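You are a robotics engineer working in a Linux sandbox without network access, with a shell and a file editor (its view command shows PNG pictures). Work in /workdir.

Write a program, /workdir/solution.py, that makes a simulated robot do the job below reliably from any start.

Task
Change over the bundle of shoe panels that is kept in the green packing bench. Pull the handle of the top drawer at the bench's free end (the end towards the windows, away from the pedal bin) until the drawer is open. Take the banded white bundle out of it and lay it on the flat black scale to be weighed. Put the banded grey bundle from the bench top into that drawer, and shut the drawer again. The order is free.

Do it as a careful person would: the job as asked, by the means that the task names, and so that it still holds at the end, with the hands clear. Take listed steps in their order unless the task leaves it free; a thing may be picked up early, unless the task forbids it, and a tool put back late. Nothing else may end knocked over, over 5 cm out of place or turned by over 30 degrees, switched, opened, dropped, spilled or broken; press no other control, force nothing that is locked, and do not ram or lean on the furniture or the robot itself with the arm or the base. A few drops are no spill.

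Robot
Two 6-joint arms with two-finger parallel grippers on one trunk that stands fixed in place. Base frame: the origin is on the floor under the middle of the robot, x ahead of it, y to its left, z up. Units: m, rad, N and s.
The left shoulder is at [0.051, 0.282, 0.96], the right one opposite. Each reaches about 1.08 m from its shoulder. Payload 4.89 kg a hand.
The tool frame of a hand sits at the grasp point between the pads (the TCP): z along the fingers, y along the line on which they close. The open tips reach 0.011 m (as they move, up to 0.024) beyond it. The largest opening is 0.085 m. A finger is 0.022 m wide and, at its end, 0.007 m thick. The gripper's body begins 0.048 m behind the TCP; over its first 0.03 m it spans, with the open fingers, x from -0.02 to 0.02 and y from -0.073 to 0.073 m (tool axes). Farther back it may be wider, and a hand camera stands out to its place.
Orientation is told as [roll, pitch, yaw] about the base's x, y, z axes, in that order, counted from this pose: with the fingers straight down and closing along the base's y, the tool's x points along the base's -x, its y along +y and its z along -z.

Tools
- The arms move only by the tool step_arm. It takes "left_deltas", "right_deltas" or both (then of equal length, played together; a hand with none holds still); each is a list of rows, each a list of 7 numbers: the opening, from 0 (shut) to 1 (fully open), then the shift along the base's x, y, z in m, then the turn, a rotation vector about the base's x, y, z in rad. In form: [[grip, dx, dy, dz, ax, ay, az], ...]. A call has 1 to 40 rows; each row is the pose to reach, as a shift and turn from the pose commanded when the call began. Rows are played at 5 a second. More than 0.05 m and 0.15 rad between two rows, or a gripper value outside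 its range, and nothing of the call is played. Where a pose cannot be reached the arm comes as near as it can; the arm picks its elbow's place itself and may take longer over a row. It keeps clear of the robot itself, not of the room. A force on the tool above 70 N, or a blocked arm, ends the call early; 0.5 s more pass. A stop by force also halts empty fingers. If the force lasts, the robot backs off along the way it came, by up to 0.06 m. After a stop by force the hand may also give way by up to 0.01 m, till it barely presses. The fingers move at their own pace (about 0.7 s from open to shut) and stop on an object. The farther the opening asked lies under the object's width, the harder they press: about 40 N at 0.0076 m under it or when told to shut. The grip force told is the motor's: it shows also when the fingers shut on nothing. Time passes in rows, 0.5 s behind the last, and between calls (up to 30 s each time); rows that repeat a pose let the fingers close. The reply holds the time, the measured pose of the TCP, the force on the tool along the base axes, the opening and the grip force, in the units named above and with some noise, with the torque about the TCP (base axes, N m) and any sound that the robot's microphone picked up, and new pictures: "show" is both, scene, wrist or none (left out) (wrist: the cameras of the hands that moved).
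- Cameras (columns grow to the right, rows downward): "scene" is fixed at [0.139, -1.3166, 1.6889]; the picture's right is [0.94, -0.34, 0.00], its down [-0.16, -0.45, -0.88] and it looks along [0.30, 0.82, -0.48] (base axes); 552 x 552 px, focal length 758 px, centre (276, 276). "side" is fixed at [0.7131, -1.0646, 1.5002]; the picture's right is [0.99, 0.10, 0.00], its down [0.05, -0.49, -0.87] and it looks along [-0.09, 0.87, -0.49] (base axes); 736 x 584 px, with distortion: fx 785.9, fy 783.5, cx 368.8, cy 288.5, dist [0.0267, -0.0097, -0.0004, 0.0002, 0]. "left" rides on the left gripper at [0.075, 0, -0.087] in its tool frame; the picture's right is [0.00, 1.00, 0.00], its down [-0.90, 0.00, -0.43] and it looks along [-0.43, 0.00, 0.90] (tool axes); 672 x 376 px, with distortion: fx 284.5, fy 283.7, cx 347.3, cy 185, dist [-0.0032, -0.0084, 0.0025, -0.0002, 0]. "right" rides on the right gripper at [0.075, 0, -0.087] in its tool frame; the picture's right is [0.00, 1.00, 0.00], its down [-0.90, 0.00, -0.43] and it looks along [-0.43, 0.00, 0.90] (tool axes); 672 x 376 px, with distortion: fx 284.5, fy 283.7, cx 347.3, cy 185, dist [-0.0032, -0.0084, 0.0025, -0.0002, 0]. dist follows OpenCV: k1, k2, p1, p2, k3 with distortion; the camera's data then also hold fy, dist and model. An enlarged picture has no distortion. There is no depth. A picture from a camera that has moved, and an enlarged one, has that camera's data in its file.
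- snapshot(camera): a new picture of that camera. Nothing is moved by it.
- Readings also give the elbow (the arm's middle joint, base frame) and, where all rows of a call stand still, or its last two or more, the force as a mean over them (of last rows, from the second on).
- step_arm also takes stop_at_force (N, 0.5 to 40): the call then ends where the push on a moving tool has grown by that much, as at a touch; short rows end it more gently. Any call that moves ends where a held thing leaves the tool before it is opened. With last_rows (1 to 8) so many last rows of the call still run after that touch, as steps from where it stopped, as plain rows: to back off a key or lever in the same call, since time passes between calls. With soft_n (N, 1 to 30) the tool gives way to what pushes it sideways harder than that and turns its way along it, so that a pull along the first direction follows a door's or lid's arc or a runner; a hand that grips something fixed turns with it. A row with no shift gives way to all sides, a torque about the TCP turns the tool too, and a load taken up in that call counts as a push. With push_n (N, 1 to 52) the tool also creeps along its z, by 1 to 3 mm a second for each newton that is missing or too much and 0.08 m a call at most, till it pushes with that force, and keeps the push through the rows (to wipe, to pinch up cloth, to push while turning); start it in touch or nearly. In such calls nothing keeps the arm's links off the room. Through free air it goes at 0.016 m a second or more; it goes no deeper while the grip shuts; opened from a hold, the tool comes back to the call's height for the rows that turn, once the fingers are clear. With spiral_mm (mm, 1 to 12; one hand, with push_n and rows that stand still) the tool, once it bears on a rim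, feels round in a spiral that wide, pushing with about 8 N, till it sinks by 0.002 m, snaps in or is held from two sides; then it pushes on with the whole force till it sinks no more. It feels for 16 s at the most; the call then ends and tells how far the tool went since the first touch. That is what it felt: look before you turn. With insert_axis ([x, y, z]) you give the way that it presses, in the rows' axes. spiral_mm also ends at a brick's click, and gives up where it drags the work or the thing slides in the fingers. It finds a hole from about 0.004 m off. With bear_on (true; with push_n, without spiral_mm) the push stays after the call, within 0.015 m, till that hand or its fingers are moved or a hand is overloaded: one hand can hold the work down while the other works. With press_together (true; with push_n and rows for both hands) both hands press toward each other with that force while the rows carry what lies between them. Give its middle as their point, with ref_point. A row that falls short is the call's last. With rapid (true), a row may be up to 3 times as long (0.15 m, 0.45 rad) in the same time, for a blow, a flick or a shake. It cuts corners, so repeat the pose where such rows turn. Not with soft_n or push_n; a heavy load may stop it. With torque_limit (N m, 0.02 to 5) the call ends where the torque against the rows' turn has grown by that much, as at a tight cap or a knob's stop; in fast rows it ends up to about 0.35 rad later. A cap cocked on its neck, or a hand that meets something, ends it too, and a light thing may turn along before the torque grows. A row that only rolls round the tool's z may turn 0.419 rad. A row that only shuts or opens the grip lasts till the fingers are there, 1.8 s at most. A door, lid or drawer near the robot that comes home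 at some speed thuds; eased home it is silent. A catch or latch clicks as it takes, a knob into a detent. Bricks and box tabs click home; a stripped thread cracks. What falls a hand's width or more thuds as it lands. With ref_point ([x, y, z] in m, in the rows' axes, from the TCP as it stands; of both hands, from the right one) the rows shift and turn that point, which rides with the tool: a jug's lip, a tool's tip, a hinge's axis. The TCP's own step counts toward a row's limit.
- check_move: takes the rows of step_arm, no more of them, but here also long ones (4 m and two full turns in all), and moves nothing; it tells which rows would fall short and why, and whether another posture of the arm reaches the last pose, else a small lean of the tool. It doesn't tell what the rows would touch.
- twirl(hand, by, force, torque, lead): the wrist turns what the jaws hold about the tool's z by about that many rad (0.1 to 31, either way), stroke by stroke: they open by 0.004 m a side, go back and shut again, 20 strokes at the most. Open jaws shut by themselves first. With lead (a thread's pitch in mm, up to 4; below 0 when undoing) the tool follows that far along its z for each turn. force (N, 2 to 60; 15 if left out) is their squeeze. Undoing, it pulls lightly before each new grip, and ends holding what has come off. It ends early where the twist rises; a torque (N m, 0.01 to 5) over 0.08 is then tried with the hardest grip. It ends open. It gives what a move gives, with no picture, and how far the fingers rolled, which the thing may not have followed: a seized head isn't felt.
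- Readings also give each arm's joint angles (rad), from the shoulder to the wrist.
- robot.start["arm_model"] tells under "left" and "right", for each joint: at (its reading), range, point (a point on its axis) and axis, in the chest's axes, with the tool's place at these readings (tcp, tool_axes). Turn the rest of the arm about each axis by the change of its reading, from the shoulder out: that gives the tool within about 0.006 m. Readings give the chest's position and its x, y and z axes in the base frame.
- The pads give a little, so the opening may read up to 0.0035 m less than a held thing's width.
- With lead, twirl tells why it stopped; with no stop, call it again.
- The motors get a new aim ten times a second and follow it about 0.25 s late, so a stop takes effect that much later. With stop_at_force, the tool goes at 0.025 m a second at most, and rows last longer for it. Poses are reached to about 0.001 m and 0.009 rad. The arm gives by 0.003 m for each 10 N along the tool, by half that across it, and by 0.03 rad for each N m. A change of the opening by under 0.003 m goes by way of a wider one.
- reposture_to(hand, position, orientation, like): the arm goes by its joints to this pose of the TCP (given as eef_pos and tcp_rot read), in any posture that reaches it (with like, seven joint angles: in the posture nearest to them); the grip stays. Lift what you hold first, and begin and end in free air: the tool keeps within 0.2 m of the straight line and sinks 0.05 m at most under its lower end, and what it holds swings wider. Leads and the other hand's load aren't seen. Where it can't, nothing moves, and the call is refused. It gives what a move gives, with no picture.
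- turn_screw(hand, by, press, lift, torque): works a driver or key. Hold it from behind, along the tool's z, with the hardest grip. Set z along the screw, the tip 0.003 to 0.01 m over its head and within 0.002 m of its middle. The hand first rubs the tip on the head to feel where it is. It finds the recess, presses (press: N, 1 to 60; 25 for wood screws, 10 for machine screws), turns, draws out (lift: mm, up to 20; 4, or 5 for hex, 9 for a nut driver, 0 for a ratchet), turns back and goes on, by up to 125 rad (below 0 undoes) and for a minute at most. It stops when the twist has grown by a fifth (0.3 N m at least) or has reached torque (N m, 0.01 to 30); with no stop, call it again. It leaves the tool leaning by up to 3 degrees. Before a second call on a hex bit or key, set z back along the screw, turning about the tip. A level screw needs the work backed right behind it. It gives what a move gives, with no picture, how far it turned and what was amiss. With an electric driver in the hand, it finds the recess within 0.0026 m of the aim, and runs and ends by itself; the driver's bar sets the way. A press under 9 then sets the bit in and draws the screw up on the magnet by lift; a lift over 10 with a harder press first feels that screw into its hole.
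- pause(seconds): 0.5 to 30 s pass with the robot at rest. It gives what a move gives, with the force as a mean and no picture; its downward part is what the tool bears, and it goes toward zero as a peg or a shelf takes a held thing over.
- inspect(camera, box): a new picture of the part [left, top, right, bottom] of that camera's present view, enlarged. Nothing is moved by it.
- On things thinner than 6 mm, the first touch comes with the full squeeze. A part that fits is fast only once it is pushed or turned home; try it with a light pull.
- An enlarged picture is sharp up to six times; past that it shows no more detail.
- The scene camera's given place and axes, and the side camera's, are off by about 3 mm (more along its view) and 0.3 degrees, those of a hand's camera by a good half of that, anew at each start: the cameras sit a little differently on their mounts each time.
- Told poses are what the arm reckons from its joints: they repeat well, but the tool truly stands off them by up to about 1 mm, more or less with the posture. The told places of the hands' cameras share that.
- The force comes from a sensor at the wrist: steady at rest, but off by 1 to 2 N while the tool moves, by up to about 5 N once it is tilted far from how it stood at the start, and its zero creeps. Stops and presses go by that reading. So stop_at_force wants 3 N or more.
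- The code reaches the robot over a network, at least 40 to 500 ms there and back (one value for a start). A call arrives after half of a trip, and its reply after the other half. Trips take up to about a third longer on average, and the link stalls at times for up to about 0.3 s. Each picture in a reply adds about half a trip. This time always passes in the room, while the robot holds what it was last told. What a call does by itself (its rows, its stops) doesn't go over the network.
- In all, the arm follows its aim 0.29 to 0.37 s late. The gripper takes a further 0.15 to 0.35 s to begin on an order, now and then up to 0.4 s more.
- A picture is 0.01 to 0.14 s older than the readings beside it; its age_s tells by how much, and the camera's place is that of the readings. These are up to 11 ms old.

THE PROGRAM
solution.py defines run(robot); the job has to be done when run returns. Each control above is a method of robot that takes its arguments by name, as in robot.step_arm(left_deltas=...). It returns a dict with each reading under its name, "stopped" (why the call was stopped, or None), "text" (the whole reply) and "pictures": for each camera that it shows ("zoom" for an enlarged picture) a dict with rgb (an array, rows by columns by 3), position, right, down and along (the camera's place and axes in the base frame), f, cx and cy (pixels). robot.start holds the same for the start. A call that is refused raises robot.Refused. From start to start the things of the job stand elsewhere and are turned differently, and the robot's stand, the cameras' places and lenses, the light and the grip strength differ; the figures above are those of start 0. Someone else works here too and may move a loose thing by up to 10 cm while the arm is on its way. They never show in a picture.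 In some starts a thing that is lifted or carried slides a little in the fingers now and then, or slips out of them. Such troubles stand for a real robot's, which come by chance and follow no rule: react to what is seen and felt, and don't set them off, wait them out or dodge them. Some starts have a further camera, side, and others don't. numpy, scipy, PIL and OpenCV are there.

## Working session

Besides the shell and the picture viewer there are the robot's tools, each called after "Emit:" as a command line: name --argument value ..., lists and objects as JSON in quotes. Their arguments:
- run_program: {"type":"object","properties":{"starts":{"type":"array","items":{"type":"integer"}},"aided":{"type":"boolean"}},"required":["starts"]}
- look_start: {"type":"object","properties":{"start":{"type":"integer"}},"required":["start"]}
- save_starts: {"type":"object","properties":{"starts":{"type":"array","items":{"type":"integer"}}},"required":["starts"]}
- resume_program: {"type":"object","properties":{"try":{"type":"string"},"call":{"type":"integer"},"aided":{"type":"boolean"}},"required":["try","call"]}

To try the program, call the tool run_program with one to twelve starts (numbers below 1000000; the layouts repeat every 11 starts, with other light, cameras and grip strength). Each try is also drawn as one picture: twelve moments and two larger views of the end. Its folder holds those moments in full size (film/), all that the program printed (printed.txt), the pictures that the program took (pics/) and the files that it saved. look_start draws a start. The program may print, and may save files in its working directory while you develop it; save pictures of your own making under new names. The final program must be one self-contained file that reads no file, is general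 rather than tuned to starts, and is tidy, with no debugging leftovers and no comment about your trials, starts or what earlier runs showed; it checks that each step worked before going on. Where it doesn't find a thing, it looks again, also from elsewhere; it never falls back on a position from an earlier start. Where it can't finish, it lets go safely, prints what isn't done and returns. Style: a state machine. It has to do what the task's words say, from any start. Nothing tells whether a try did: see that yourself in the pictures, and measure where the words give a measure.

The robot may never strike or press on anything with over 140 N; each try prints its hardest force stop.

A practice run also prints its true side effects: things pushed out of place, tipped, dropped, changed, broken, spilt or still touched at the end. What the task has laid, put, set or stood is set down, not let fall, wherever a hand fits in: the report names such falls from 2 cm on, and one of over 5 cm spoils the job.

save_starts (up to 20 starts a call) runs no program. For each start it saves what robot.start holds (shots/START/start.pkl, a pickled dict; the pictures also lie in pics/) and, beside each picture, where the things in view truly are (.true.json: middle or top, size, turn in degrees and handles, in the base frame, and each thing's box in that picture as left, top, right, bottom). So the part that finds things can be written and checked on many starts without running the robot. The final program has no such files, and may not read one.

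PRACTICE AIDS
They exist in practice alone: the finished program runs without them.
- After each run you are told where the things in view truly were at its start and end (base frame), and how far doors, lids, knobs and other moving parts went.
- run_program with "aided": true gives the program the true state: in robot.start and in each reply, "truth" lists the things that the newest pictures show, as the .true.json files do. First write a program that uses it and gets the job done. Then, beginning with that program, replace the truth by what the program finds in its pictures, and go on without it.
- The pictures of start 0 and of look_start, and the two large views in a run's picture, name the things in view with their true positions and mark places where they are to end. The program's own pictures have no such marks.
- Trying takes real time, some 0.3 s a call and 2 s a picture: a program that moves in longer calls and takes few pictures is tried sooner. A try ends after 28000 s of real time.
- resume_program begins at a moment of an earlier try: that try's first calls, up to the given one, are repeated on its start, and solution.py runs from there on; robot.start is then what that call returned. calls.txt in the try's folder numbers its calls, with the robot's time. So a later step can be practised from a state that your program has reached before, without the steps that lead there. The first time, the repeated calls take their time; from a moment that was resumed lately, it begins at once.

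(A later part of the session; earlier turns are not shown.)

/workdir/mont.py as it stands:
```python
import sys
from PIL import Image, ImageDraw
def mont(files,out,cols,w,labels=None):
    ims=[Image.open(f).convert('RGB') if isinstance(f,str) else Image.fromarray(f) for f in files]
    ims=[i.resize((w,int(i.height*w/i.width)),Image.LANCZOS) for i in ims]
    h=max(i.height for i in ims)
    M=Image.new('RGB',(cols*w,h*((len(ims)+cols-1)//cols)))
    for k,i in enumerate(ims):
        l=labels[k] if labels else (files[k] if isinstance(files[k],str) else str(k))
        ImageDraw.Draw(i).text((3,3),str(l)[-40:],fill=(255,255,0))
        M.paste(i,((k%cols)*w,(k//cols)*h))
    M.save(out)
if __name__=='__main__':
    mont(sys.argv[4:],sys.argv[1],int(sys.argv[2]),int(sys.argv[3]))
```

Emit:
run_program --starts '[200,201,202,203,204,205,206,207,208,209,210]'

```text
start 200: the program ran to its end; ended at 166 s after 63 calls; force stops 0; side effects: none; picture: runs/013_start200/film.png
truly, at the start (base frame, m): left top drawer middle [0.866, 0.173, 0.664], slid to 0.0 (shut 0.0, open 0.33); kitchen scale pan top [0.918, 0.112, 0.818], turned -45.0 degrees; banded grey bundle middle [0.759, 0.178, 0.829], turned 123.0 degrees; yellow tray middle [0.962, 0.438, 0.835], turned 45.0 degrees
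truly, at the end (base frame, m): left top drawer middle [0.866, 0.173, 0.664], slid to 0.0 (shut 0.0, open 0.33); banded white bundle middle [0.919, 0.107, 0.842], turned -105.0 degrees; kitchen scale pan top [0.918, 0.112, 0.818], turned -45.0 degrees; banded grey bundle middle [0.873, 0.173, 0.661], turned 107.0 degrees; kitchen scale tare button middle [0.883, -0.001, 0.819], slid to -0.0 (shut 0.0, open 0.002); kitchen scale middle [0.905, 0.099, 0.809], turned -45.0 degrees; open plastic bag middle [1.068, -0.04, 0.824]; left cupboard door middle [0.757, 0.063, 0.341], turned to 0.0 degrees (shut 0.0, open 105.0); rubber band middle [1.088, 0.141, 0.801]
truly, parts that move: left top drawer slides from 0 (shut) to 330 (open) mm: 0 at the start, 0 to 328.4 on the way, 0 at the end; kitchen scale tare button slides from 0 (shut) to 2 (open) mm: -0 at the start, -0 to -0 on the way, -0 at the end; left cupboard door turns from 0 (shut) to 105 (open) degrees: 0 at the start, 0 to 0 on the way, 0 at the end; middle top drawer slides from 0 (shut) to 330 (open) mm: 0 at the start, 0 to 0 on the way, 0 at the end
Done: the white bundle is on the scale, the grey one is in the drawer, and the drawer is shut.

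start 201: the program ran to its end; ended at 185 s after 65 calls; force stops 0; side effects: none; picture: runs/013_start201/film.png
truly, at the start (base frame, m): left top drawer middle [0.866, 0.173, 0.664], slid to 0.0 (shut 0.0, open 0.33); kitchen scale pan top [0.918, 0.112, 0.818], turned -45.0 degrees; banded grey bundle middle [0.691, 0.157, 0.829], turned -110.0 degrees; kitchen scale tare button middle [0.883, -0.001, 0.819], slid to -0.0 (shut 0.0, open 0.002)
truly, at the end (base frame, m): left top drawer middle [0.866, 0.173, 0.664], slid to 0.0 (shut 0.0, open 0.33); banded white bundle middle [0.913, 0.112, 0.842], turned -56.0 degrees; kitchen scale pan top [0.918, 0.112, 0.818], turned -45.0 degrees; banded grey bundle middle [0.869, 0.173, 0.661], turned -126.0 degrees; kitchen scale tare button middle [0.883, -0.001, 0.819], slid to -0.0 (shut 0.0, open 0.002); kitchen scale middle [0.905, 0.099, 0.809], turned -45.0 degrees; open plastic bag middle [1.068, -0.04, 0.824]; left cupboard door middle [0.757, 0.063, 0.341], turned to 0.0 degrees (shut 0.0, open 105.0); rubber band middle [1.088, 0.141, 0.801]
truly, parts that move: left top drawer slides from 0 (shut) to 330 (open) mm: 0 at the start, 0 to 328.9 on the way, 0 at the end; kitchen scale tare button slides from 0 (shut) to 2 (open) mm: -0 at the start, -0 to -0 on the way, -0 at the end; left cupboard door turns from 0 (shut) to 105 (open) degrees: 0 at the start, 0 to 0 on the way, 0 at the end; middle top drawer slides from 0 (shut) to 330 (open) mm: 0 at the start, 0 to 0 on the way, 0 at the end
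Done: the white bundle is on the scale, the grey one is in the drawer, and the drawer is shut.

start 202: the program ran to its end; ended at 157 s after 63 calls; force stops 0; side effects: none; picture: runs/013_start202/film.png
truly, at the start (base frame, m): left top drawer middle [0.866, 0.173, 0.664], slid to 0.0 (shut 0.0, open 0.33); kitchen scale pan top [0.918, 0.112, 0.818], turned -45.0 degrees; banded grey bundle middle [0.801, 0.275, 0.829], turned -171.0 degrees
truly, at the end (base frame, m): left top drawer middle [0.866, 0.173, 0.664], slid to -0.0 (shut 0.0, open 0.33); banded white bundle middle [0.921, 0.107, 0.842], turned -129.0 degrees; kitchen scale pan top [0.918, 0.112, 0.818], turned -45.0 degrees; banded grey bundle middle [0.87, 0.176, 0.661], turned 159.0 degrees; kitchen scale tare button middle [0.883, -0.001, 0.819], slid to -0.0 (shut 0.0, open 0.002); kitchen scale middle [0.905, 0.099, 0.809], turned -45.0 degrees; open plastic bag middle [1.068, -0.04, 0.824]; left cupboard door middle [0.757, 0.063, 0.341], turned to 0.0 degrees (shut 0.0, open 105.0); rubber band middle [1.088, 0.141, 0.801]
truly, parts that move: left top drawer slides from 0 (shut) to 330 (open) mm: 0 at the start, 0 to 329.5 on the way, -0 at the end; kitchen scale tare button slides from 0 (shut) to 2 (open) mm: -0 at the start, -0 to -0 on the way, -0 at the end; left cupboard door turns from 0 (shut) to 105 (open) degrees: 0 at the start, 0 to 0 on the way, 0 at the end; middle top drawer slides from 0 (shut) to 330 (open) mm: 0 at the start, 0 to 0 on the way, 0 at the end
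Done: the white bundle is on the scale, the grey one is in the drawer, and the drawer is shut.

start 203: the program ran to its end; ended at 153 s after 64 calls; force stops 0; side effects: none; picture: runs/013_start203/film.png
truly, at the start (base frame, m): left top drawer middle [0.831, 0.138, 0.664], slid to 0.0 (shut 0.0, open 0.33); kitchen scale pan top [0.882, 0.076, 0.818], turned -45.0 degrees; banded grey bundle middle [0.688, 0.135, 0.829], turned -29.0 degrees; kitchen scale middle [0.87, 0.063, 0.809], turned -45.0 degrees
truly, at the end (base frame, m): left top drawer middle [0.831, 0.138, 0.664], slid to 0.0 (shut 0.0, open 0.33); banded white bundle middle [0.879, 0.076, 0.842], turned -177.0 degrees; banded grey bundle middle [0.837, 0.141, 0.661], turned -44.0 degrees; kitchen scale tare button middle [0.848, -0.036, 0.819], slid to -0.0 (shut 0.0, open 0.002); kitchen scale middle [0.87, 0.063, 0.809], turned -45.0 degrees; open plastic bag middle [1.032, -0.075, 0.824]; left cupboard door middle [0.721, 0.027, 0.341], turned to 0.0 degrees (shut 0.0, open 105.0); rubber band middle [1.053, 0.105, 0.801]
truly, parts that move: left top drawer slides from 0 (shut) to 330 (open) mm: 0 at the start, 0 to 329.7 on the way, 0 at the end; kitchen scale tare button slides from 0 (shut) to 2 (open) mm: -0 at the start, -0 to -0 on the way, -0 at the end; left cupboard door turns from 0 (shut) to 105 (open) degrees: 0 at the start, 0 to 0 on the way, 0 at the end; middle top drawer slides from 0 (shut) to 330 (open) mm: 0 at the start, 0 to 0 on the way, 0 at the end
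Done: the white bundle is on the scale, the grey one is in the drawer, and the drawer is shut.

start 204: the program ran to its end; ended at 174 s after 74 calls; force stops 0; side effects: none; picture: runs/013_start204/film.png
truly, at the start (base frame, m): left top drawer middle [0.796, 0.173, 0.664], slid to 0.0 (shut 0.0, open 0.33); kitchen scale pan top [0.847, 0.112, 0.818], turned -45.0 degrees; banded grey bundle middle [0.613, 0.191, 0.829], turned -83.0 degrees; kitchen scale tare button middle [0.812, -0.001, 0.819], slid to -0.0 (shut 0.0, open 0.002); yellow tray middle [0.891, 0.438, 0.835], turned 45.0 degrees; kitchen scale middle [0.834, 0.099, 0.809], turned -45.0 degrees
truly, at the end (base frame, m): left top drawer middle [0.796, 0.173, 0.664], slid to 0.0 (shut 0.0, open 0.33); banded white bundle middle [0.846, 0.112, 0.842], turned -35.0 degrees; kitchen scale pan top [0.847, 0.112, 0.818], turned -45.0 degrees; banded grey bundle middle [0.799, 0.177, 0.661], turned -111.0 degrees; kitchen scale tare button middle [0.812, -0.001, 0.819], slid to -0.0 (shut 0.0, open 0.002); kitchen scale middle [0.834, 0.099, 0.809], turned -45.0 degrees; open plastic bag middle [0.997, -0.04, 0.824]; left cupboard door middle [0.686, 0.063, 0.341], turned to 0.0 degrees (shut 0.0, open 105.0); rubber band middle [1.018, 0.141, 0.801]
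truly, parts that move: left top drawer slides from 0 (shut) to 330 (open) mm: 0 at the start, 0 to 328.5 on the way, 0 at the end; kitchen scale tare button slides from 0 (shut) to 2 (open) mm: -0 at the start, -0 to -0 on the way, -0 at the end; left cupboard door turns from 0 (shut) to 105 (open) degrees: 0 at the start, 0 to 0 on the way, 0 at the end; middle top drawer slides from 0 (shut) to 330 (open) mm: 0 at the start, 0 to 0 on the way, 0 at the end
Done: the white bundle is on the scale, the grey one is in the drawer, and the drawer is shut.

start 205: the program ran to its end; ended at 168 s after 64 calls; force stops 0; side effects: none; picture: runs/013_start205/film.png
truly, at the start (base frame, m): left top drawer middle [0.866, 0.173, 0.664], slid to 0.0 (shut 0.0, open 0.33); kitchen scale pan top [0.918, 0.112, 0.818], turned -45.0 degrees; banded grey bundle middle [0.696, 0.211, 0.829], turned -94.0 degrees; kitchen scale tare button middle [0.883, -0.001, 0.819], slid to -0.0 (shut 0.0, open 0.002)
truly, at the end (base frame, m): left top drawer middle [0.866, 0.173, 0.664], slid to 0.0 (shut 0.0, open 0.33); banded white bundle middle [0.918, 0.11, 0.842], turned 109.0 degrees; kitchen scale pan top [0.918, 0.112, 0.818], turned -45.0 degrees; banded grey bundle middle [0.869, 0.173, 0.661], turned -124.0 degrees; kitchen scale tare button middle [0.883, -0.001, 0.819], slid to -0.0 (shut 0.0, open 0.002); kitchen scale middle [0.905, 0.099, 0.809], turned -45.0 degrees; open plastic bag middle [1.068, -0.04, 0.824]; left cupboard door middle [0.757, 0.063, 0.341], turned to 0.0 degrees (shut 0.0, open 105.0); rubber band middle [1.088, 0.141, 0.801]
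truly, parts that move: left top drawer slides from 0 (shut) to 330 (open) mm: 0 at the start, 0 to 327.5 on the way, 0 at the end; kitchen scale tare button slides from 0 (shut) to 2 (open) mm: -0 at the start, -0 to -0 on the way, -0 at the end; left cupboard door turns from 0 (shut) to 105 (open) degrees: 0 at the start, 0 to 0 on the way, 0 at the end; middle top drawer slides from 0 (shut) to 330 (open) mm: 0 at the start, 0 to 0 on the way, 0 at the end
Done: the white bundle is on the scale, the grey one is in the drawer, and the drawer is shut.

start 206: the program ran to its end; ended at 156 s after 64 calls; force stops 0; side effects: none; picture: runs/013_start206/film.png
truly, at the start (base frame, m): left top drawer middle [0.831, 0.208, 0.664], slid to 0.0 (shut 0.0, open 0.33); kitchen scale pan top [0.883, 0.147, 0.818], turned -45.0 degrees; banded grey bundle middle [0.758, 0.31, 0.829], turned 45.0 degrees; kitchen scale middle [0.87, 0.134, 0.809], turned -45.0 degrees; yellow tray middle [0.926, 0.474, 0.835], turned 45.0 degrees; kitchen scale tare button middle [0.848, 0.034, 0.819], slid to -0.0 (shut 0.0, open 0.002)
truly, at the end (base frame, m): left top drawer middle [0.831, 0.208, 0.664], slid to 0.0 (shut 0.0, open 0.33); banded white bundle middle [0.878, 0.149, 0.842], turned 2.0 degrees; kitchen scale pan top [0.883, 0.147, 0.818], turned -45.0 degrees; banded grey bundle middle [0.835, 0.214, 0.661], turned 15.0 degrees; kitchen scale tare button middle [0.848, 0.034, 0.819], slid to -0.0 (shut 0.0, open 0.002); kitchen scale middle [0.87, 0.134, 0.809], turned -45.0 degrees; open plastic bag middle [1.032, -0.005, 0.824]; left cupboard door middle [0.721, 0.098, 0.341], turned to 0.0 degrees (shut 0.0, open 105.0); rubber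 band middle [1.053, 0.176, 0.801]
truly, parts that move: left top drawer slides from 0 (shut) to 330 (open) mm: 0 at the start, 0 to 329.7 on the way, 0 at the end; kitchen scale tare button slides from 0 (shut) to 2 (open) mm: -0 at the start, -0 to -0 on the way, -0 at the end; left cupboard door turns from 0 (shut) to 105 (open) degrees: 0 at the start, 0 to 0 on the way, 0 at the end; middle top drawer slides from 0 (shut) to 330 (open) mm: 0 at the start, 0 to 0 on the way, 0 at the end
Done: the white bundle is on the scale, the grey one is in the drawer, and the drawer is shut.

start 207: the program ran to its end; ended at 163 s after 62 calls; force stops 0; side effects: none; picture: runs/013_start207/film.png
truly, at the start (base frame, m): left top drawer middle [0.902, 0.208, 0.664], slid to 0.0 (shut 0.0, open 0.33); kitchen scale pan top [0.953, 0.147, 0.818], turned -45.0 degrees; banded grey bundle middle [0.73, 0.195, 0.829], turned -109.0 degrees; yellow tray middle [0.997, 0.474, 0.835], turned 45.0 degrees
truly, at the end (base frame, m): left top drawer middle [0.902, 0.208, 0.664], slid to 0.0 (shut 0.0, open 0.33); banded white bundle middle [0.953, 0.145, 0.842], turned 71.0 degrees; kitchen scale pan top [0.953, 0.147, 0.818], turned -45.0 degrees; banded grey bundle middle [0.907, 0.211, 0.661], turned -123.0 degrees; kitchen scale tare button middle [0.919, 0.034, 0.819], slid to -0.0 (shut 0.0, open 0.002); kitchen scale middle [0.94, 0.134, 0.809], turned -45.0 degrees; open plastic bag middle [1.103, -0.005, 0.824]; left cupboard door middle [0.792, 0.098, 0.341], turned to 0.0 degrees (shut 0.0, open 105.0); rubber band middle [1.124, 0.176, 0.801]
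truly, parts that move: left top drawer slides from 0 (shut) to 330 (open) mm: 0 at the start, 0 to 328 on the way, 0 at the end; kitchen scale tare button slides from 0 (shut) to 2 (open) mm: -0 at the start, -0 to -0 on the way, -0 at the end; left cupboard door turns from 0 (shut) to 105 (open) degrees: 0 at the start, 0 to 0 on the way, 0 at the end; middle top drawer slides from 0 (shut) to 330 (open) mm: 0 at the start, 0 to 0 on the way, 0 at the end
Done: the white bundle is on the scale, the grey one is in the drawer, and the drawer is shut.

start 208: the program ran to its end; ended at 211 s after 78 calls; force stops 0; side effects: none; picture: runs/013_start208/film.png
truly, at the start (base frame, m): left top drawer middle [0.902, 0.138, 0.664], slid to 0.0 (shut 0.0, open 0.33); kitchen scale pan top [0.953, 0.076, 0.818], turned -45.0 degrees; banded grey bundle middle [0.771, 0.157, 0.829], turned 106.0 degrees; kitchen scale tare button middle [0.919, -0.036, 0.819], slid to -0.0 (shut 0.0, open 0.002)
truly, at the end (base frame, m): left top drawer middle [0.902, 0.138, 0.664], slid to -0.0 (shut 0.0, open 0.33); banded white bundle middle [0.949, 0.08, 0.842], turned -108.0 degrees; kitchen scale pan top [0.953, 0.076, 0.818], turned -45.0 degrees; banded grey bundle middle [0.911, 0.143, 0.661], turned 91.0 degrees; kitchen scale tare button middle [0.919, -0.036, 0.819], slid to -0.0 (shut 0.0, open 0.002); kitchen scale middle [0.94, 0.063, 0.809], turned -45.0 degrees; open plastic bag middle [1.103, -0.075, 0.824]; left cupboard door middle [0.792, 0.027, 0.341], turned to 0.0 degrees (shut 0.0, open 105.0); rubber band middle [1.124, 0.105, 0.801]
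truly, parts that move: left top drawer slides from 0 (shut) to 330 (open) mm: 0 at the start, 0 to 328.6 on the way, -0 at the end; kitchen scale tare button slides from 0 (shut) to 2 (open) mm: -0 at the start, -0 to -0 on the way, -0 at the end; left cupboard door turns from 0 (shut) to 105 (open) degrees: 0 at the start, 0 to 0 on the way, 0 at the end; middle top drawer slides from 0 (shut) to 330 (open) mm: 0 at the start, 0 to 0 on the way, 0 at the end
Done: the white bundle is on the scale, the grey one is in the drawer, and the drawer is shut.

start 209: the program ran to its end; ended at 166 s after 65 calls; force stops 0; side effects: none; picture: runs/013_start209/film.png
truly, at the start (base frame, m): left top drawer middle [0.866, 0.173, 0.664], slid to 0.0 (shut 0.0, open 0.33); kitchen scale pan top [0.918, 0.112, 0.818], turned -45.0 degrees; banded grey bundle middle [0.721, 0.27, 0.829], turned 116.0 degrees
truly, at the end (base frame, m): left top drawer middle [0.866, 0.173, 0.664], slid to -0.0 (shut 0.0, open 0.33); banded white bundle middle [0.916, 0.106, 0.842], turned 87.0 degrees; kitchen scale pan top [0.918, 0.112, 0.818], turned -45.0 degrees; banded grey bundle middle [0.868, 0.173, 0.661], turned 87.0 degrees; kitchen scale tare button middle [0.883, -0.001, 0.819], slid to -0.0 (shut 0.0, open 0.002); kitchen scale middle [0.905, 0.099, 0.809], turned -45.0 degrees; open plastic bag middle [1.068, -0.04, 0.824]; left cupboard door middle [0.757, 0.063, 0.341], turned to 0.0 degrees (shut 0.0, open 105.0); rubber band middle [1.088, 0.141, 0.801]
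truly, parts that move: left top drawer slides from 0 (shut) to 330 (open) mm: 0 at the start, 0 to 328.2 on the way, -0 at the end; kitchen scale tare button slides from 0 (shut) to 2 (open) mm: -0 at the start, -0 to -0 on the way, -0 at the end; left cupboard door turns from 0 (shut) to 105 (open) degrees: 0 at the start, 0 to 0 on the way, 0 at the end; middle top drawer slides from 0 (shut) to 330 (open) mm: 0 at the start, 0 to 0 on the way, 0 at the end
Done: the white bundle is on the scale, the grey one is in the drawer, and the drawer is shut.

start 210: the program ran to its end; ended at 170 s after 64 calls; force stops 0; side effects: none; picture: runs/013_start210/film.png
truly, at the start (base frame, m): left top drawer middle [0.831, 0.208, 0.664], slid to 0.0 (shut 0.0, open 0.33); kitchen scale pan top [0.883, 0.147, 0.818], turned -45.0 degrees; banded grey bundle middle [0.748, 0.323, 0.829], turned -163.0 degrees; yellow tray middle [0.926, 0.474, 0.835], turned 45.0 degrees
truly, at the end (base frame, m): left top drawer middle [0.831, 0.208, 0.664], slid to 0.0 (shut 0.0, open 0.33); banded white bundle middle [0.881, 0.147, 0.842], turned 171.0 degrees; kitchen scale pan top [0.883, 0.147, 0.818], turned -45.0 degrees; banded grey bundle middle [0.838, 0.211, 0.661], turned 167.0 degrees; kitchen scale tare button middle [0.848, 0.034, 0.819], slid to -0.0 (shut 0.0, open 0.002); kitchen scale middle [0.87, 0.134, 0.809], turned -45.0 degrees; open plastic bag middle [1.032, -0.005, 0.824]; left cupboard door middle [0.721, 0.098, 0.341], turned to 0.0 degrees (shut 0.0, open 105.0); rubber band middle [1.053, 0.176, 0.801]
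truly, parts that move: left top drawer slides from 0 (shut) to 330 (open) mm: 0 at the start, 0 to 329.3 on the way, 0 at the end; kitchen scale tare button slides from 0 (shut) to 2 (open) mm: -0 at the start, -0 to -0 on the way, -0 at the end; left cupboard door turns from 0 (shut) to 105 (open) degrees: 0 at the start, 0 to 0 on the way, 0 at the end; middle top drawer slides from 0 (shut) to 330 (open) mm: 0 at the start, 0 to 0 on the way, 0 at the end
Done: the white bundle is on the scale, the grey one is in the drawer, and the drawer is shut.
```

View /workdir/runs/013_start208/film.png

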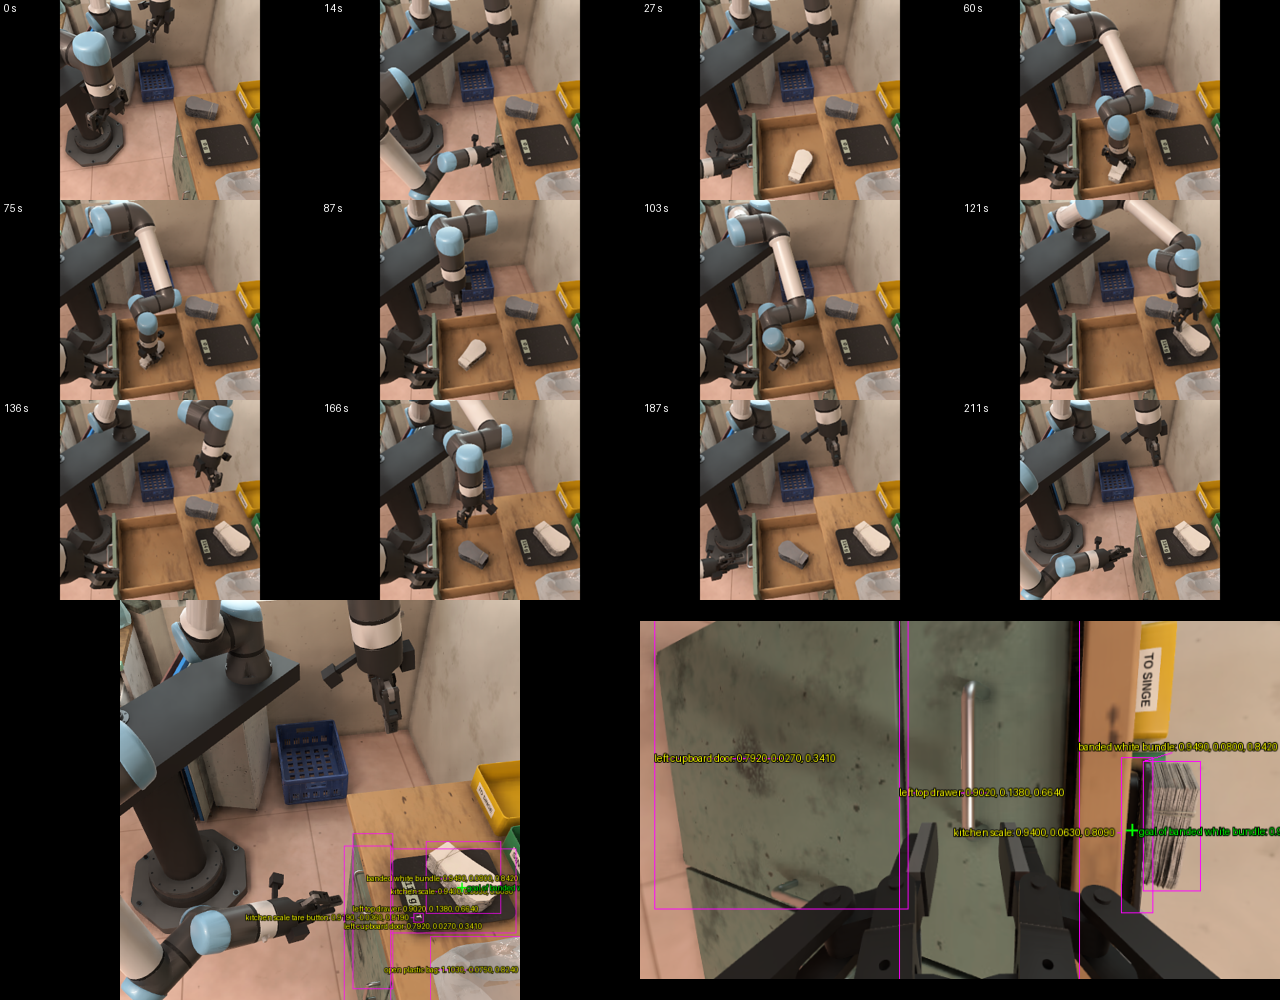

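```bash
cd /workdir && ls runs/013_start208 runs/013_start208/film runs/013_start208/pics | head -70; cut -c1-170 runs/013_start208/calls.txt | sed -n 14,80p
```

```text
runs/013_start208:
calls.txt
film
film.png
pics
printed.txt
solution.py

runs/013_start208/film:
00_0s.png
01_14s.png
02_27s.png
03_60s.png
04_75s.png
05_87s.png
06_103s.png
07_121s.png
08_136s.png
09_166s.png
10_187s.png
11_211s.png

runs/013_start208/pics:
000_left.json
000_left.png
000_right.json
000_right.png
000_scene.json
000_scene.png
000_side.json
000_side.png
002_left.json
002_left.png
006_right.json
006_right.png
023_left.json
023_left.png
028_left.json
028_left.png
041_left.json
041_left.png
046_left.json
046_left.png
051_right.json
051_right.png
054_right.json
054_right.png
061_left.json
061_left.png
064_left.json
064_left.png
069_left.json
069_left.png
083_left.json
083_left.png
086_left.json
086_left.png
090_right.json
090_right.png
101_right.json
101_right.png
14 29.1 s step_arm
15 31.2 s step_arm
16 37.5 s step_arm
17 39.9 s step_arm
18 39.9 s snapshot
19 55.3 s step_arm
20 60.4 s step_arm
21 60.5 s snapshot
22 64.4 s step_arm
23 67.0 s step_arm
24 68.7 s step_arm
25 71.3 s step_arm
26 74.9 s step_arm
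27 76.8 s step_arm
28 79.2 s step_arm
29 82.3 s step_arm
30 87.2 s step_arm
31 87.3 s snapshot
32 91.7 s step_arm
33 96.3 s step_arm
34 96.3 s snapshot
35 100.2 s step_arm
36 103.0 s step_arm
37 107.5 s step_arm
38 107.6 s snapshot
39 112.8 s step_arm
40 112.9 s snapshot
41 116.6 s step_arm
42 118.5 s step_arm
43 120.9 s step_arm
44 122.4 s step_arm
45 125.3 s step_arm
46 125.4 s snapshot
47 128.3 s step_arm
48 128.4 s snapshot
49 136.0 s step_arm
50 138.3 s step_arm
51 140.5 s step_arm
52 140.5 s snapshot
53 144.4 s step_arm
54 147.1 s step_arm
55 149.2 s step_arm
56 155.2 s step_arm
57 158.9 s step_arm
58 160.6 s step_arm
59 162.9 s step_arm
60 166.1 s step_arm
61 171.4 s step_arm
62 174.3 s step_arm
63 174.4 s snapshot
64 176.8 s step_arm
65 176.9 s snapshot
66 183.2 s step_arm
67 186.5 s step_arm
68 186.6 s snapshot
69 188.8 s step_arm
70 189.9 s step_arm
71 192.2 s step_arm
72 194.2 s step_arm
73 200.5 s step_arm
74 205.4 s step_arm
75 207.2 s step_arm
76 209.1 s step_arm
77 210.6 s step_arm
78 210.8 s snapshot
```

Emit:
run_program --starts '[4301,17469,52813,90126,133709,248011,377218,461809,590312,702678,845151,963425]'

```text
start 4301: the program ran to its end; ended at 188 s after 65 calls; force stops 0; side effects: none; picture: runs/014_start4301/film.png
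truly, at the start (base frame, m): left top drawer middle [0.866, 0.173, 0.664], slid to 0.0 (shut 0.0, open 0.33); kitchen scale pan top [0.918, 0.112, 0.818], turned -45.0 degrees; banded grey bundle middle [0.721, 0.27, 0.829], turned 116.0 degrees; kitchen scale middle [0.905, 0.099, 0.809], turned -45.0 degrees; kitchen scale tare button middle [0.883, -0.001, 0.819], slid to -0.0 (shut 0.0, open 0.002)
truly, at the end (base frame, m): left top drawer middle [0.866, 0.173, 0.664], slid to 0.0 (shut 0.0, open 0.33); banded white bundle middle [0.914, 0.109, 0.842], turned 88.0 degrees; kitchen scale pan top [0.918, 0.112, 0.818], turned -45.0 degrees; banded grey bundle middle [0.868, 0.174, 0.661], turned 86.0 degrees; kitchen scale tare button middle [0.883, -0.001, 0.819], slid to -0.0 (shut 0.0, open 0.002); kitchen scale middle [0.905, 0.099, 0.809], turned -45.0 degrees; open plastic bag middle [1.068, -0.04, 0.824]; left cupboard door middle [0.757, 0.063, 0.341], turned to 0.0 degrees (shut 0.0, open 105.0); rubber band middle [1.088, 0.141, 0.801]
truly, parts that move: left top drawer slides from 0 (shut) to 330 (open) mm: 0 at the start, 0 to 328.1 on the way, 0 at the end; kitchen scale tare button slides from 0 (shut) to 2 (open) mm: -0 at the start, -0 to -0 on the way, -0 at the end; left cupboard door turns from 0 (shut) to 105 (open) degrees: 0 at the start, 0 to 0 on the way, 0 at the end; middle top drawer slides from 0 (shut) to 330 (open) mm: 0 at the start, 0 to 0 on the way, 0 at the end
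Done: the white bundle is on the scale, the grey one is in the drawer, and the drawer is shut.

start 17469: the program ran to its end; ended at 185 s after 64 calls; force stops 0; side effects: none; picture: runs/014_start17469/film.png
truly, at the start (base frame, m): left top drawer middle [0.831, 0.208, 0.664], slid to 0.0 (shut 0.0, open 0.33); kitchen scale pan top [0.883, 0.147, 0.818], turned -45.0 degrees; banded grey bundle middle [0.748, 0.323, 0.829], turned -163.0 degrees; kitchen scale middle [0.87, 0.134, 0.809], turned -45.0 degrees
truly, at the end (base frame, m): left top drawer middle [0.831, 0.208, 0.664], slid to -0.0 (shut 0.0, open 0.33); banded white bundle middle [0.878, 0.144, 0.842], turned 170.0 degrees; kitchen scale pan top [0.883, 0.147, 0.818], turned -45.0 degrees; banded grey bundle middle [0.837, 0.211, 0.661], turned 167.0 degrees; kitchen scale tare button middle [0.848, 0.034, 0.819], slid to -0.0 (shut 0.0, open 0.002); kitchen scale middle [0.87, 0.134, 0.809], turned -45.0 degrees; open plastic bag middle [1.032, -0.005, 0.824]; left cupboard door middle [0.721, 0.098, 0.341], turned to 0.0 degrees (shut 0.0, open 105.0); rubber band middle [1.053, 0.176, 0.801]
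truly, parts that move: left top drawer slides from 0 (shut) to 330 (open) mm: 0 at the start, 0 to 330 on the way, -0 at the end; kitchen scale tare button slides from 0 (shut) to 2 (open) mm: -0 at the start, -0 to -0 on the way, -0 at the end; left cupboard door turns from 0 (shut) to 105 (open) degrees: 0 at the start, 0 to 0 on the way, 0 at the end; middle top drawer slides from 0 (shut) to 330 (open) mm: 0 at the start, 0 to 0 on the way, 0 at the end
Done: the white bundle is on the scale, the grey one is in the drawer, and the drawer is shut.

start 52813: the program ran to its end; ended at 150 s after 63 calls; force stops 0; side effects: none; picture: runs/014_start52813/film.png
truly, at the start (base frame, m): left top drawer middle [0.866, 0.173, 0.664], slid to 0.0 (shut 0.0, open 0.33); kitchen scale pan top [0.918, 0.112, 0.818], turned -45.0 degrees; banded grey bundle middle [0.759, 0.178, 0.829], turned 123.0 degrees; yellow tray middle [0.962, 0.438, 0.835], turned 45.0 degrees; kitchen scale middle [0.905, 0.099, 0.809], turned -45.0 degrees
truly, at the end (base frame, m): left top drawer middle [0.866, 0.173, 0.664], slid to 0.0 (shut 0.0, open 0.33); banded white bundle middle [0.925, 0.111, 0.842], turned -104.0 degrees; kitchen scale pan top [0.918, 0.112, 0.818], turned -45.0 degrees; banded grey bundle middle [0.869, 0.176, 0.661], turned 107.0 degrees; kitchen scale tare button middle [0.883, -0.001, 0.819], slid to -0.0 (shut 0.0, open 0.002); kitchen scale middle [0.905, 0.099, 0.809], turned -45.0 degrees; open plastic bag middle [1.068, -0.04, 0.824]; left cupboard door middle [0.757, 0.063, 0.341], turned to 0.0 degrees (shut 0.0, open 105.0); rubber band middle [1.088, 0.141, 0.801]
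truly, parts that move: left top drawer slides from 0 (shut) to 330 (open) mm: 0 at the start, 0 to 328.1 on the way, 0 at the end; kitchen scale tare button slides from 0 (shut) to 2 (open) mm: -0 at the start, -0 to -0 on the way, -0 at the end; left cupboard door turns from 0 (shut) to 105 (open) degrees: 0 at the start, 0 to 0 on the way, 0 at the end; middle top drawer slides from 0 (shut) to 330 (open) mm: 0 at the start, 0 to 0 on the way, 0 at the end
Done: the white bundle is on the scale, the grey one is in the drawer, and the drawer is shut.

start 90126: the program ran to its end; ended at 157 s after 66 calls; force stops 0; side effects: none; picture: runs/014_start90126/film.png
truly, at the start (base frame, m): left top drawer middle [0.866, 0.173, 0.664], slid to 0.0 (shut 0.0, open 0.33); kitchen scale pan top [0.918, 0.112, 0.818], turned -45.0 degrees; banded grey bundle middle [0.691, 0.157, 0.829], turned -110.0 degrees
truly, at the end (base frame, m): left top drawer middle [0.866, 0.173, 0.664], slid to -0.0 (shut 0.0, open 0.33); banded white bundle middle [0.916, 0.115, 0.842], turned -56.0 degrees; kitchen scale pan top [0.918, 0.112, 0.818], turned -45.0 degrees; banded grey bundle middle [0.872, 0.177, 0.661], turned -126.0 degrees; kitchen scale tare button middle [0.883, -0.001, 0.819], slid to -0.0 (shut 0.0, open 0.002); kitchen scale middle [0.905, 0.099, 0.809], turned -45.0 degrees; open plastic bag middle [1.068, -0.04, 0.824]; left cupboard door middle [0.757, 0.063, 0.341], turned to 0.0 degrees (shut 0.0, open 105.0); rubber band middle [1.088, 0.141, 0.801]
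truly, parts that move: left top drawer slides from 0 (shut) to 330 (open) mm: 0 at the start, 0 to 328 on the way, -0 at the end; kitchen scale tare button slides from 0 (shut) to 2 (open) mm: -0 at the start, -0 to -0 on the way, -0 at the end; left cupboard door turns from 0 (shut) to 105 (open) degrees: 0 at the start, 0 to 0 on the way, 0 at the end; middle top drawer slides from 0 (shut) to 330 (open) mm: 0 at the start, 0 to 0 on the way, 0 at the end
Done: the white bundle is on the scale, the grey one is in the drawer, and the drawer is shut.

start 133709: the program ran to its end; ended at 154 s after 63 calls; force stops 0; side effects: none; picture: runs/014_start133709/film.png
truly, at the start (base frame, m): left top drawer middle [0.866, 0.173, 0.664], slid to 0.0 (shut 0.0, open 0.33); kitchen scale pan top [0.918, 0.112, 0.818], turned -45.0 degrees; banded grey bundle middle [0.801, 0.275, 0.829], turned -171.0 degrees; kitchen scale middle [0.905, 0.099, 0.809], turned -45.0 degrees; kitchen scale tare button middle [0.883, -0.001, 0.819], slid to -0.0 (shut 0.0, open 0.002); yellow tray middle [0.962, 0.438, 0.835], turned 45.0 degrees
truly, at the end (base frame, m): left top drawer middle [0.866, 0.173, 0.664], slid to -0.0 (shut 0.0, open 0.33); banded white bundle middle [0.927, 0.105, 0.842], turned -129.0 degrees; kitchen scale pan top [0.918, 0.112, 0.818], turned -45.0 degrees; banded grey bundle middle [0.872, 0.175, 0.661], turned 158.0 degrees; kitchen scale tare button middle [0.883, -0.001, 0.819], slid to -0.0 (shut 0.0, open 0.002); kitchen scale middle [0.905, 0.099, 0.809], turned -45.0 degrees; open plastic bag middle [1.068, -0.04, 0.824]; left cupboard door middle [0.757, 0.063, 0.341], turned to 0.0 degrees (shut 0.0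, open 105.0); rubber band middle [1.088, 0.141, 0.801]
truly, parts that move: left top drawer slides from 0 (shut) to 330 (open) mm: 0 at the start, 0 to 328.6 on the way, -0 at the end; kitchen scale tare button slides from 0 (shut) to 2 (open) mm: -0 at the start, -0 to -0 on the way, -0 at the end; left cupboard door turns from 0 (shut) to 105 (open) degrees: 0 at the start, 0 to 0 on the way, 0 at the end; middle top drawer slides from 0 (shut) to 330 (open) mm: 0 at the start, 0 to 0 on the way, 0 at the end
Done: the white bundle is on the scale, the grey one is in the drawer, and the drawer is shut.

start 248011: the program ran to its end; ended at 180 s after 76 calls; force stops 0; side effects: none; picture: runs/014_start248011/film.png
truly, at the start (base frame, m): left top drawer middle [0.831, 0.138, 0.664], slid to 0.0 (shut 0.0, open 0.33); kitchen scale pan top [0.882, 0.076, 0.818], turned -45.0 degrees; banded grey bundle middle [0.688, 0.135, 0.829], turned -29.0 degrees; kitchen scale middle [0.87, 0.063, 0.809], turned -45.0 degrees; kitchen scale tare button middle [0.848, -0.036, 0.819], slid to -0.0 (shut 0.0, open 0.002)
truly, at the end (base frame, m): left top drawer middle [0.831, 0.138, 0.664], slid to -0.0 (shut 0.0, open 0.33); banded white bundle middle [0.881, 0.081, 0.842], turned -178.0 degrees; kitchen scale pan top [0.882, 0.076, 0.818], turned -45.0 degrees; banded grey bundle middle [0.835, 0.141, 0.661], turned -60.0 degrees; kitchen scale tare button middle [0.848, -0.036, 0.819], slid to -0.0 (shut 0.0, open 0.002); kitchen scale middle [0.87, 0.063, 0.809], turned -45.0 degrees; open plastic bag middle [1.032, -0.075, 0.824]; left cupboard door middle [0.721, 0.027, 0.341], turned to 0.0 degrees (shut 0.0, open 105.0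); rubber band middle [1.053, 0.105, 0.801]
truly, parts that move: left top drawer slides from 0 (shut) to 330 (open) mm: 0 at the start, 0 to 329.1 on the way, -0 at the end; kitchen scale tare button slides from 0 (shut) to 2 (open) mm: -0 at the start, -0 to -0 on the way, -0 at the end; left cupboard door turns from 0 (shut) to 105 (open) degrees: 0 at the start, 0 to 0 on the way, 0 at the end; middle top drawer slides from 0 (shut) to 330 (open) mm: 0 at the start, 0 to 0 on the way, 0 at the end
Done: the white bundle is on the scale, the grey one is in the drawer, and the drawer is shut.

start 377218: the program ran to its end; ended at 163 s after 66 calls; force stops 0; side effects: none; picture: runs/014_start377218/film.png
truly, at the start (base frame, m): left top drawer middle [0.796, 0.173, 0.664], slid to 0.0 (shut 0.0, open 0.33); kitchen scale pan top [0.847, 0.112, 0.818], turned -45.0 degrees; banded grey bundle middle [0.613, 0.191, 0.829], turned -83.0 degrees; kitchen scale tare button middle [0.812, -0.001, 0.819], slid to -0.0 (shut 0.0, open 0.002); kitchen scale middle [0.834, 0.099, 0.809], turned -45.0 degrees
truly, at the end (base frame, m): left top drawer middle [0.796, 0.173, 0.664], slid to 0.0 (shut 0.0, open 0.33); banded white bundle middle [0.844, 0.115, 0.842], turned -35.0 degrees; kitchen scale pan top [0.847, 0.112, 0.818], turned -45.0 degrees; banded grey bundle middle [0.798, 0.177, 0.661], turned -114.0 degrees; kitchen scale tare button middle [0.812, -0.001, 0.819], slid to -0.0 (shut 0.0, open 0.002); kitchen scale middle [0.834, 0.099, 0.809], turned -45.0 degrees; open plastic bag middle [0.997, -0.04, 0.824]; left cupboard door middle [0.686, 0.063, 0.341], turned to 0.0 degrees (shut 0.0, open 105.0); rubber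 band middle [1.018, 0.141, 0.801]
truly, parts that move: left top drawer slides from 0 (shut) to 330 (open) mm: 0 at the start, 0 to 328.9 on the way, 0 at the end; kitchen scale tare button slides from 0 (shut) to 2 (open) mm: -0 at the start, -0 to -0 on the way, -0 at the end; left cupboard door turns from 0 (shut) to 105 (open) degrees: 0 at the start, 0 to 0 on the way, 0 at the end; middle top drawer slides from 0 (shut) to 330 (open) mm: 0 at the start, 0 to 0 on the way, 0 at the end
Done: the white bundle is on the scale, the grey one is in the drawer, and the drawer is shut.

start 461809: the program ran to its end; ended at 172 s after 64 calls; force stops 0; side effects: none; picture: runs/014_start461809/film.png
truly, at the start (base frame, m): left top drawer middle [0.866, 0.173, 0.664], slid to 0.0 (shut 0.0, open 0.33); kitchen scale pan top [0.918, 0.112, 0.818], turned -45.0 degrees; banded grey bundle middle [0.696, 0.211, 0.829], turned -94.0 degrees; kitchen scale tare button middle [0.883, -0.001, 0.819], slid to -0.0 (shut 0.0, open 0.002)
truly, at the end (base frame, m): left top drawer middle [0.866, 0.173, 0.664], slid to -0.0 (shut 0.0, open 0.33); banded white bundle middle [0.917, 0.114, 0.842], turned 111.0 degrees; kitchen scale pan top [0.918, 0.112, 0.818], turned -45.0 degrees; banded grey bundle middle [0.868, 0.178, 0.661], turned -123.0 degrees; kitchen scale tare button middle [0.883, -0.001, 0.819], slid to -0.0 (shut 0.0, open 0.002); kitchen scale middle [0.905, 0.099, 0.809], turned -45.0 degrees; open plastic bag middle [1.068, -0.04, 0.824]; left cupboard door middle [0.757, 0.063, 0.341], turned to 0.0 degrees (shut 0.0, open 105.0); rubber band middle [1.088, 0.141, 0.801]
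truly, parts that move: left top drawer slides from 0 (shut) to 330 (open) mm: 0 at the start, 0 to 328.7 on the way, -0 at the end; kitchen scale tare button slides from 0 (shut) to 2 (open) mm: -0 at the start, -0 to -0 on the way, -0 at the end; left cupboard door turns from 0 (shut) to 105 (open) degrees: 0 at the start, 0 to 0 on the way, 0 at the end; middle top drawer slides from 0 (shut) to 330 (open) mm: 0 at the start, 0 to 0 on the way, 0 at the end
Done: the white bundle is on the scale, the grey one is in the drawer, and the drawer is shut.

start 590312: the program ran to its end; ended at 177 s after 64 calls; force stops 0; side effects: none; picture: runs/014_start590312/film.png
truly, at the start (base frame, m): left top drawer middle [0.831, 0.208, 0.664], slid to 0.0 (shut 0.0, open 0.33); kitchen scale pan top [0.883, 0.147, 0.818], turned -45.0 degrees; banded grey bundle middle [0.758, 0.31, 0.829], turned 45.0 degrees
truly, at the end (base frame, m): left top drawer middle [0.831, 0.208, 0.664], slid to 0.0 (shut 0.0, open 0.33); banded white bundle middle [0.878, 0.147, 0.842], turned 3.0 degrees; kitchen scale pan top [0.883, 0.147, 0.818], turned -45.0 degrees; banded grey bundle middle [0.834, 0.209, 0.661], turned 15.0 degrees; kitchen scale tare button middle [0.848, 0.034, 0.819], slid to -0.0 (shut 0.0, open 0.002); kitchen scale middle [0.87, 0.134, 0.809], turned -45.0 degrees; open plastic bag middle [1.032, -0.005, 0.824]; left cupboard door middle [0.721, 0.098, 0.341], turned to 0.0 degrees (shut 0.0, open 105.0); rubber band middle [1.053, 0.176, 0.801]
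truly, parts that move: left top drawer slides from 0 (shut) to 330 (open) mm: 0 at the start, 0 to 328.9 on the way, 0 at the end; kitchen scale tare button slides from 0 (shut) to 2 (open) mm: -0 at the start, -0 to -0 on the way, -0 at the end; left cupboard door turns from 0 (shut) to 105 (open) degrees: 0 at the start, 0 to 0 on the way, 0 at the end; middle top drawer slides from 0 (shut) to 330 (open) mm: 0 at the start, 0 to 0 on the way, 0 at the end
Done: the white bundle is on the scale, the grey one is in the drawer, and the drawer is shut.

start 702678: the program ran to its end; ended at 148 s after 62 calls; force stops 0; side effects: none; picture: runs/014_start702678/film.png
truly, at the start (base frame, m): left top drawer middle [0.902, 0.208, 0.664], slid to 0.0 (shut 0.0, open 0.33); kitchen scale pan top [0.953, 0.147, 0.818], turned -45.0 degrees; banded grey bundle middle [0.73, 0.195, 0.829], turned -109.0 degrees; kitchen scale middle [0.94, 0.134, 0.809], turned -45.0 degrees; kitchen scale tare button middle [0.919, 0.034, 0.819], slid to -0.0 (shut 0.0, open 0.002); yellow tray middle [0.997, 0.474, 0.835], turned 45.0 degrees
truly, at the end (base frame, m): left top drawer middle [0.902, 0.208, 0.664], slid to 0.0 (shut 0.0, open 0.33); banded white bundle middle [0.951, 0.141, 0.842], turned 70.0 degrees; kitchen scale pan top [0.953, 0.147, 0.818], turned -45.0 degrees; banded grey bundle middle [0.906, 0.206, 0.661], turned -123.0 degrees; kitchen scale tare button middle [0.919, 0.034, 0.819], slid to -0.0 (shut 0.0, open 0.002); kitchen scale middle [0.94, 0.134, 0.809], turned -45.0 degrees; open plastic bag middle [1.103, -0.005, 0.824]; left cupboard door middle [0.792, 0.098, 0.341], turned to 0.0 degrees (shut 0.0, open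 105.0); rubber band middle [1.124, 0.176, 0.801]
truly, parts that move: left top drawer slides from 0 (shut) to 330 (open) mm: 0 at the start, 0 to 327.9 on the way, 0 at the end; kitchen scale tare button slides from 0 (shut) to 2 (open) mm: -0 at the start, -0 to -0 on the way, -0 at the end; left cupboard door turns from 0 (shut) to 105 (open) degrees: 0 at the start, 0 to 0 on the way, 0 at the end; middle top drawer slides from 0 (shut) to 330 (open) mm: 0 at the start, 0 to 0 on the way, 0 at the end
Done: the white bundle is on the scale, the grey one is in the drawer, and the drawer is shut.

start 845151: the program ran to its end; ended at 225 s after 77 calls; force stops 0; side effects: none; picture: runs/014_start845151/film.png
truly, at the start (base frame, m): left top drawer middle [0.902, 0.138, 0.664], slid to 0.0 (shut 0.0, open 0.33); kitchen scale pan top [0.953, 0.076, 0.818], turned -45.0 degrees; banded grey bundle middle [0.771, 0.157, 0.829], turned 106.0 degrees
truly, at the end (base frame, m): left top drawer middle [0.902, 0.138, 0.664], slid to -0.0 (shut 0.0, open 0.33); banded white bundle middle [0.95, 0.08, 0.842], turned -108.0 degrees; kitchen scale pan top [0.953, 0.076, 0.818], turned -45.0 degrees; banded grey bundle middle [0.905, 0.141, 0.661], turned 91.0 degrees; kitchen scale tare button middle [0.919, -0.036, 0.819], slid to -0.0 (shut 0.0, open 0.002); kitchen scale middle [0.94, 0.063, 0.809], turned -45.0 degrees; open plastic bag middle [1.103, -0.075, 0.824]; left cupboard door middle [0.792, 0.027, 0.341], turned to 0.0 degrees (shut 0.0, open 105.0); rubber band middle [1.124, 0.105, 0.801]
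truly, parts that move: left top drawer slides from 0 (shut) to 330 (open) mm: 0 at the start, 0 to 327.9 on the way, -0 at the end; kitchen scale tare button slides from 0 (shut) to 2 (open) mm: -0 at the start, -0 to -0 on the way, -0 at the end; left cupboard door turns from 0 (shut) to 105 (open) degrees: 0 at the start, 0 to 0 on the way, 0 at the end; middle top drawer slides from 0 (shut) to 330 (open) mm: 0 at the start, 0 to 0 on the way, 0 at the end
Done: the white bundle is on the scale, the grey one is in the drawer, and the drawer is shut.

start 963425: the program ran to its end; ended at 183 s after 64 calls; force stops 0; side effects: none; picture: runs/014_start963425/film.png
truly, at the start (base frame, m): left top drawer middle [0.831, 0.208, 0.664], slid to 0.0 (shut 0.0, open 0.33); kitchen scale pan top [0.883, 0.147, 0.818], turned -45.0 degrees; banded grey bundle middle [0.748, 0.323, 0.829], turned -163.0 degrees; kitchen scale middle [0.87, 0.134, 0.809], turned -45.0 degrees
truly, at the end (base frame, m): left top drawer middle [0.831, 0.208, 0.664], slid to -0.0 (shut 0.0, open 0.33); banded white bundle middle [0.881, 0.143, 0.842], turned 170.0 degrees; kitchen scale pan top [0.883, 0.147, 0.818], turned -45.0 degrees; banded grey bundle middle [0.835, 0.209, 0.661], turned 168.0 degrees; kitchen scale tare button middle [0.848, 0.034, 0.819], slid to -0.0 (shut 0.0, open 0.002); kitchen scale middle [0.87, 0.134, 0.809], turned -45.0 degrees; open plastic bag middle [1.032, -0.005, 0.824]; left cupboard door middle [0.721, 0.098, 0.341], turned to 0.0 degrees (shut 0.0, open 105.0); rubber band middle [1.053, 0.176, 0.801]
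truly, parts that move: left top drawer slides from 0 (shut) to 330 (open) mm: 0 at the start, 0 to 329.5 on the way, -0 at the end; kitchen scale tare button slides from 0 (shut) to 2 (open) mm: -0 at the start, -0 to -0 on the way, -0 at the end; left cupboard door turns from 0 (shut) to 105 (open) degrees: 0 at the start, 0 to 0 on the way, 0 at the end; middle top drawer slides from 0 (shut) to 330 (open) mm: 0 at the start, 0 to 0 on the way, 0 at the end
Done: the white bundle is on the scale, the grey one is in the drawer, and the drawer is shut.
```

```bash
cd /workdir && python3 - <<'E'
import glob,cv2,numpy as np
from mont import mont
rs=sorted(glob.glob('runs/01[34]_start*'))
rd=lambda f:cv2.imread(f)[...,::-1].copy()
mont([rd(sorted(glob.glob(r+'/film/*.png'))[-1]) for r in rs],'v/ends.png',6,240,[r.split('start')[1] for r in rs])
ims=[];lab=[]
for r in ('runs/013_start204','runs/014_start248011'):
    fs=sorted(glob.glob(r+'/pics/*_left.png'))[1:];print(r,len(fs))
    for f in (fs+[fs[-1]]*3)[:10]: ims.append(rd(f));lab.append(r.split('start')[1]+' '+f.split('/')[-1])
mont(ims,'v/extra.png',5,310,lab)
E
md5sum solution.py runs/014_start963425/solution.py
```

```text
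runs/013_start204 10
runs/014_start248011 10
bf8186bbda12500dfeb36c5d6341cfbe  solution.py
bf8186bbda12500dfeb36c5d6341cfbe  runs/014_start963425/solution.py
```

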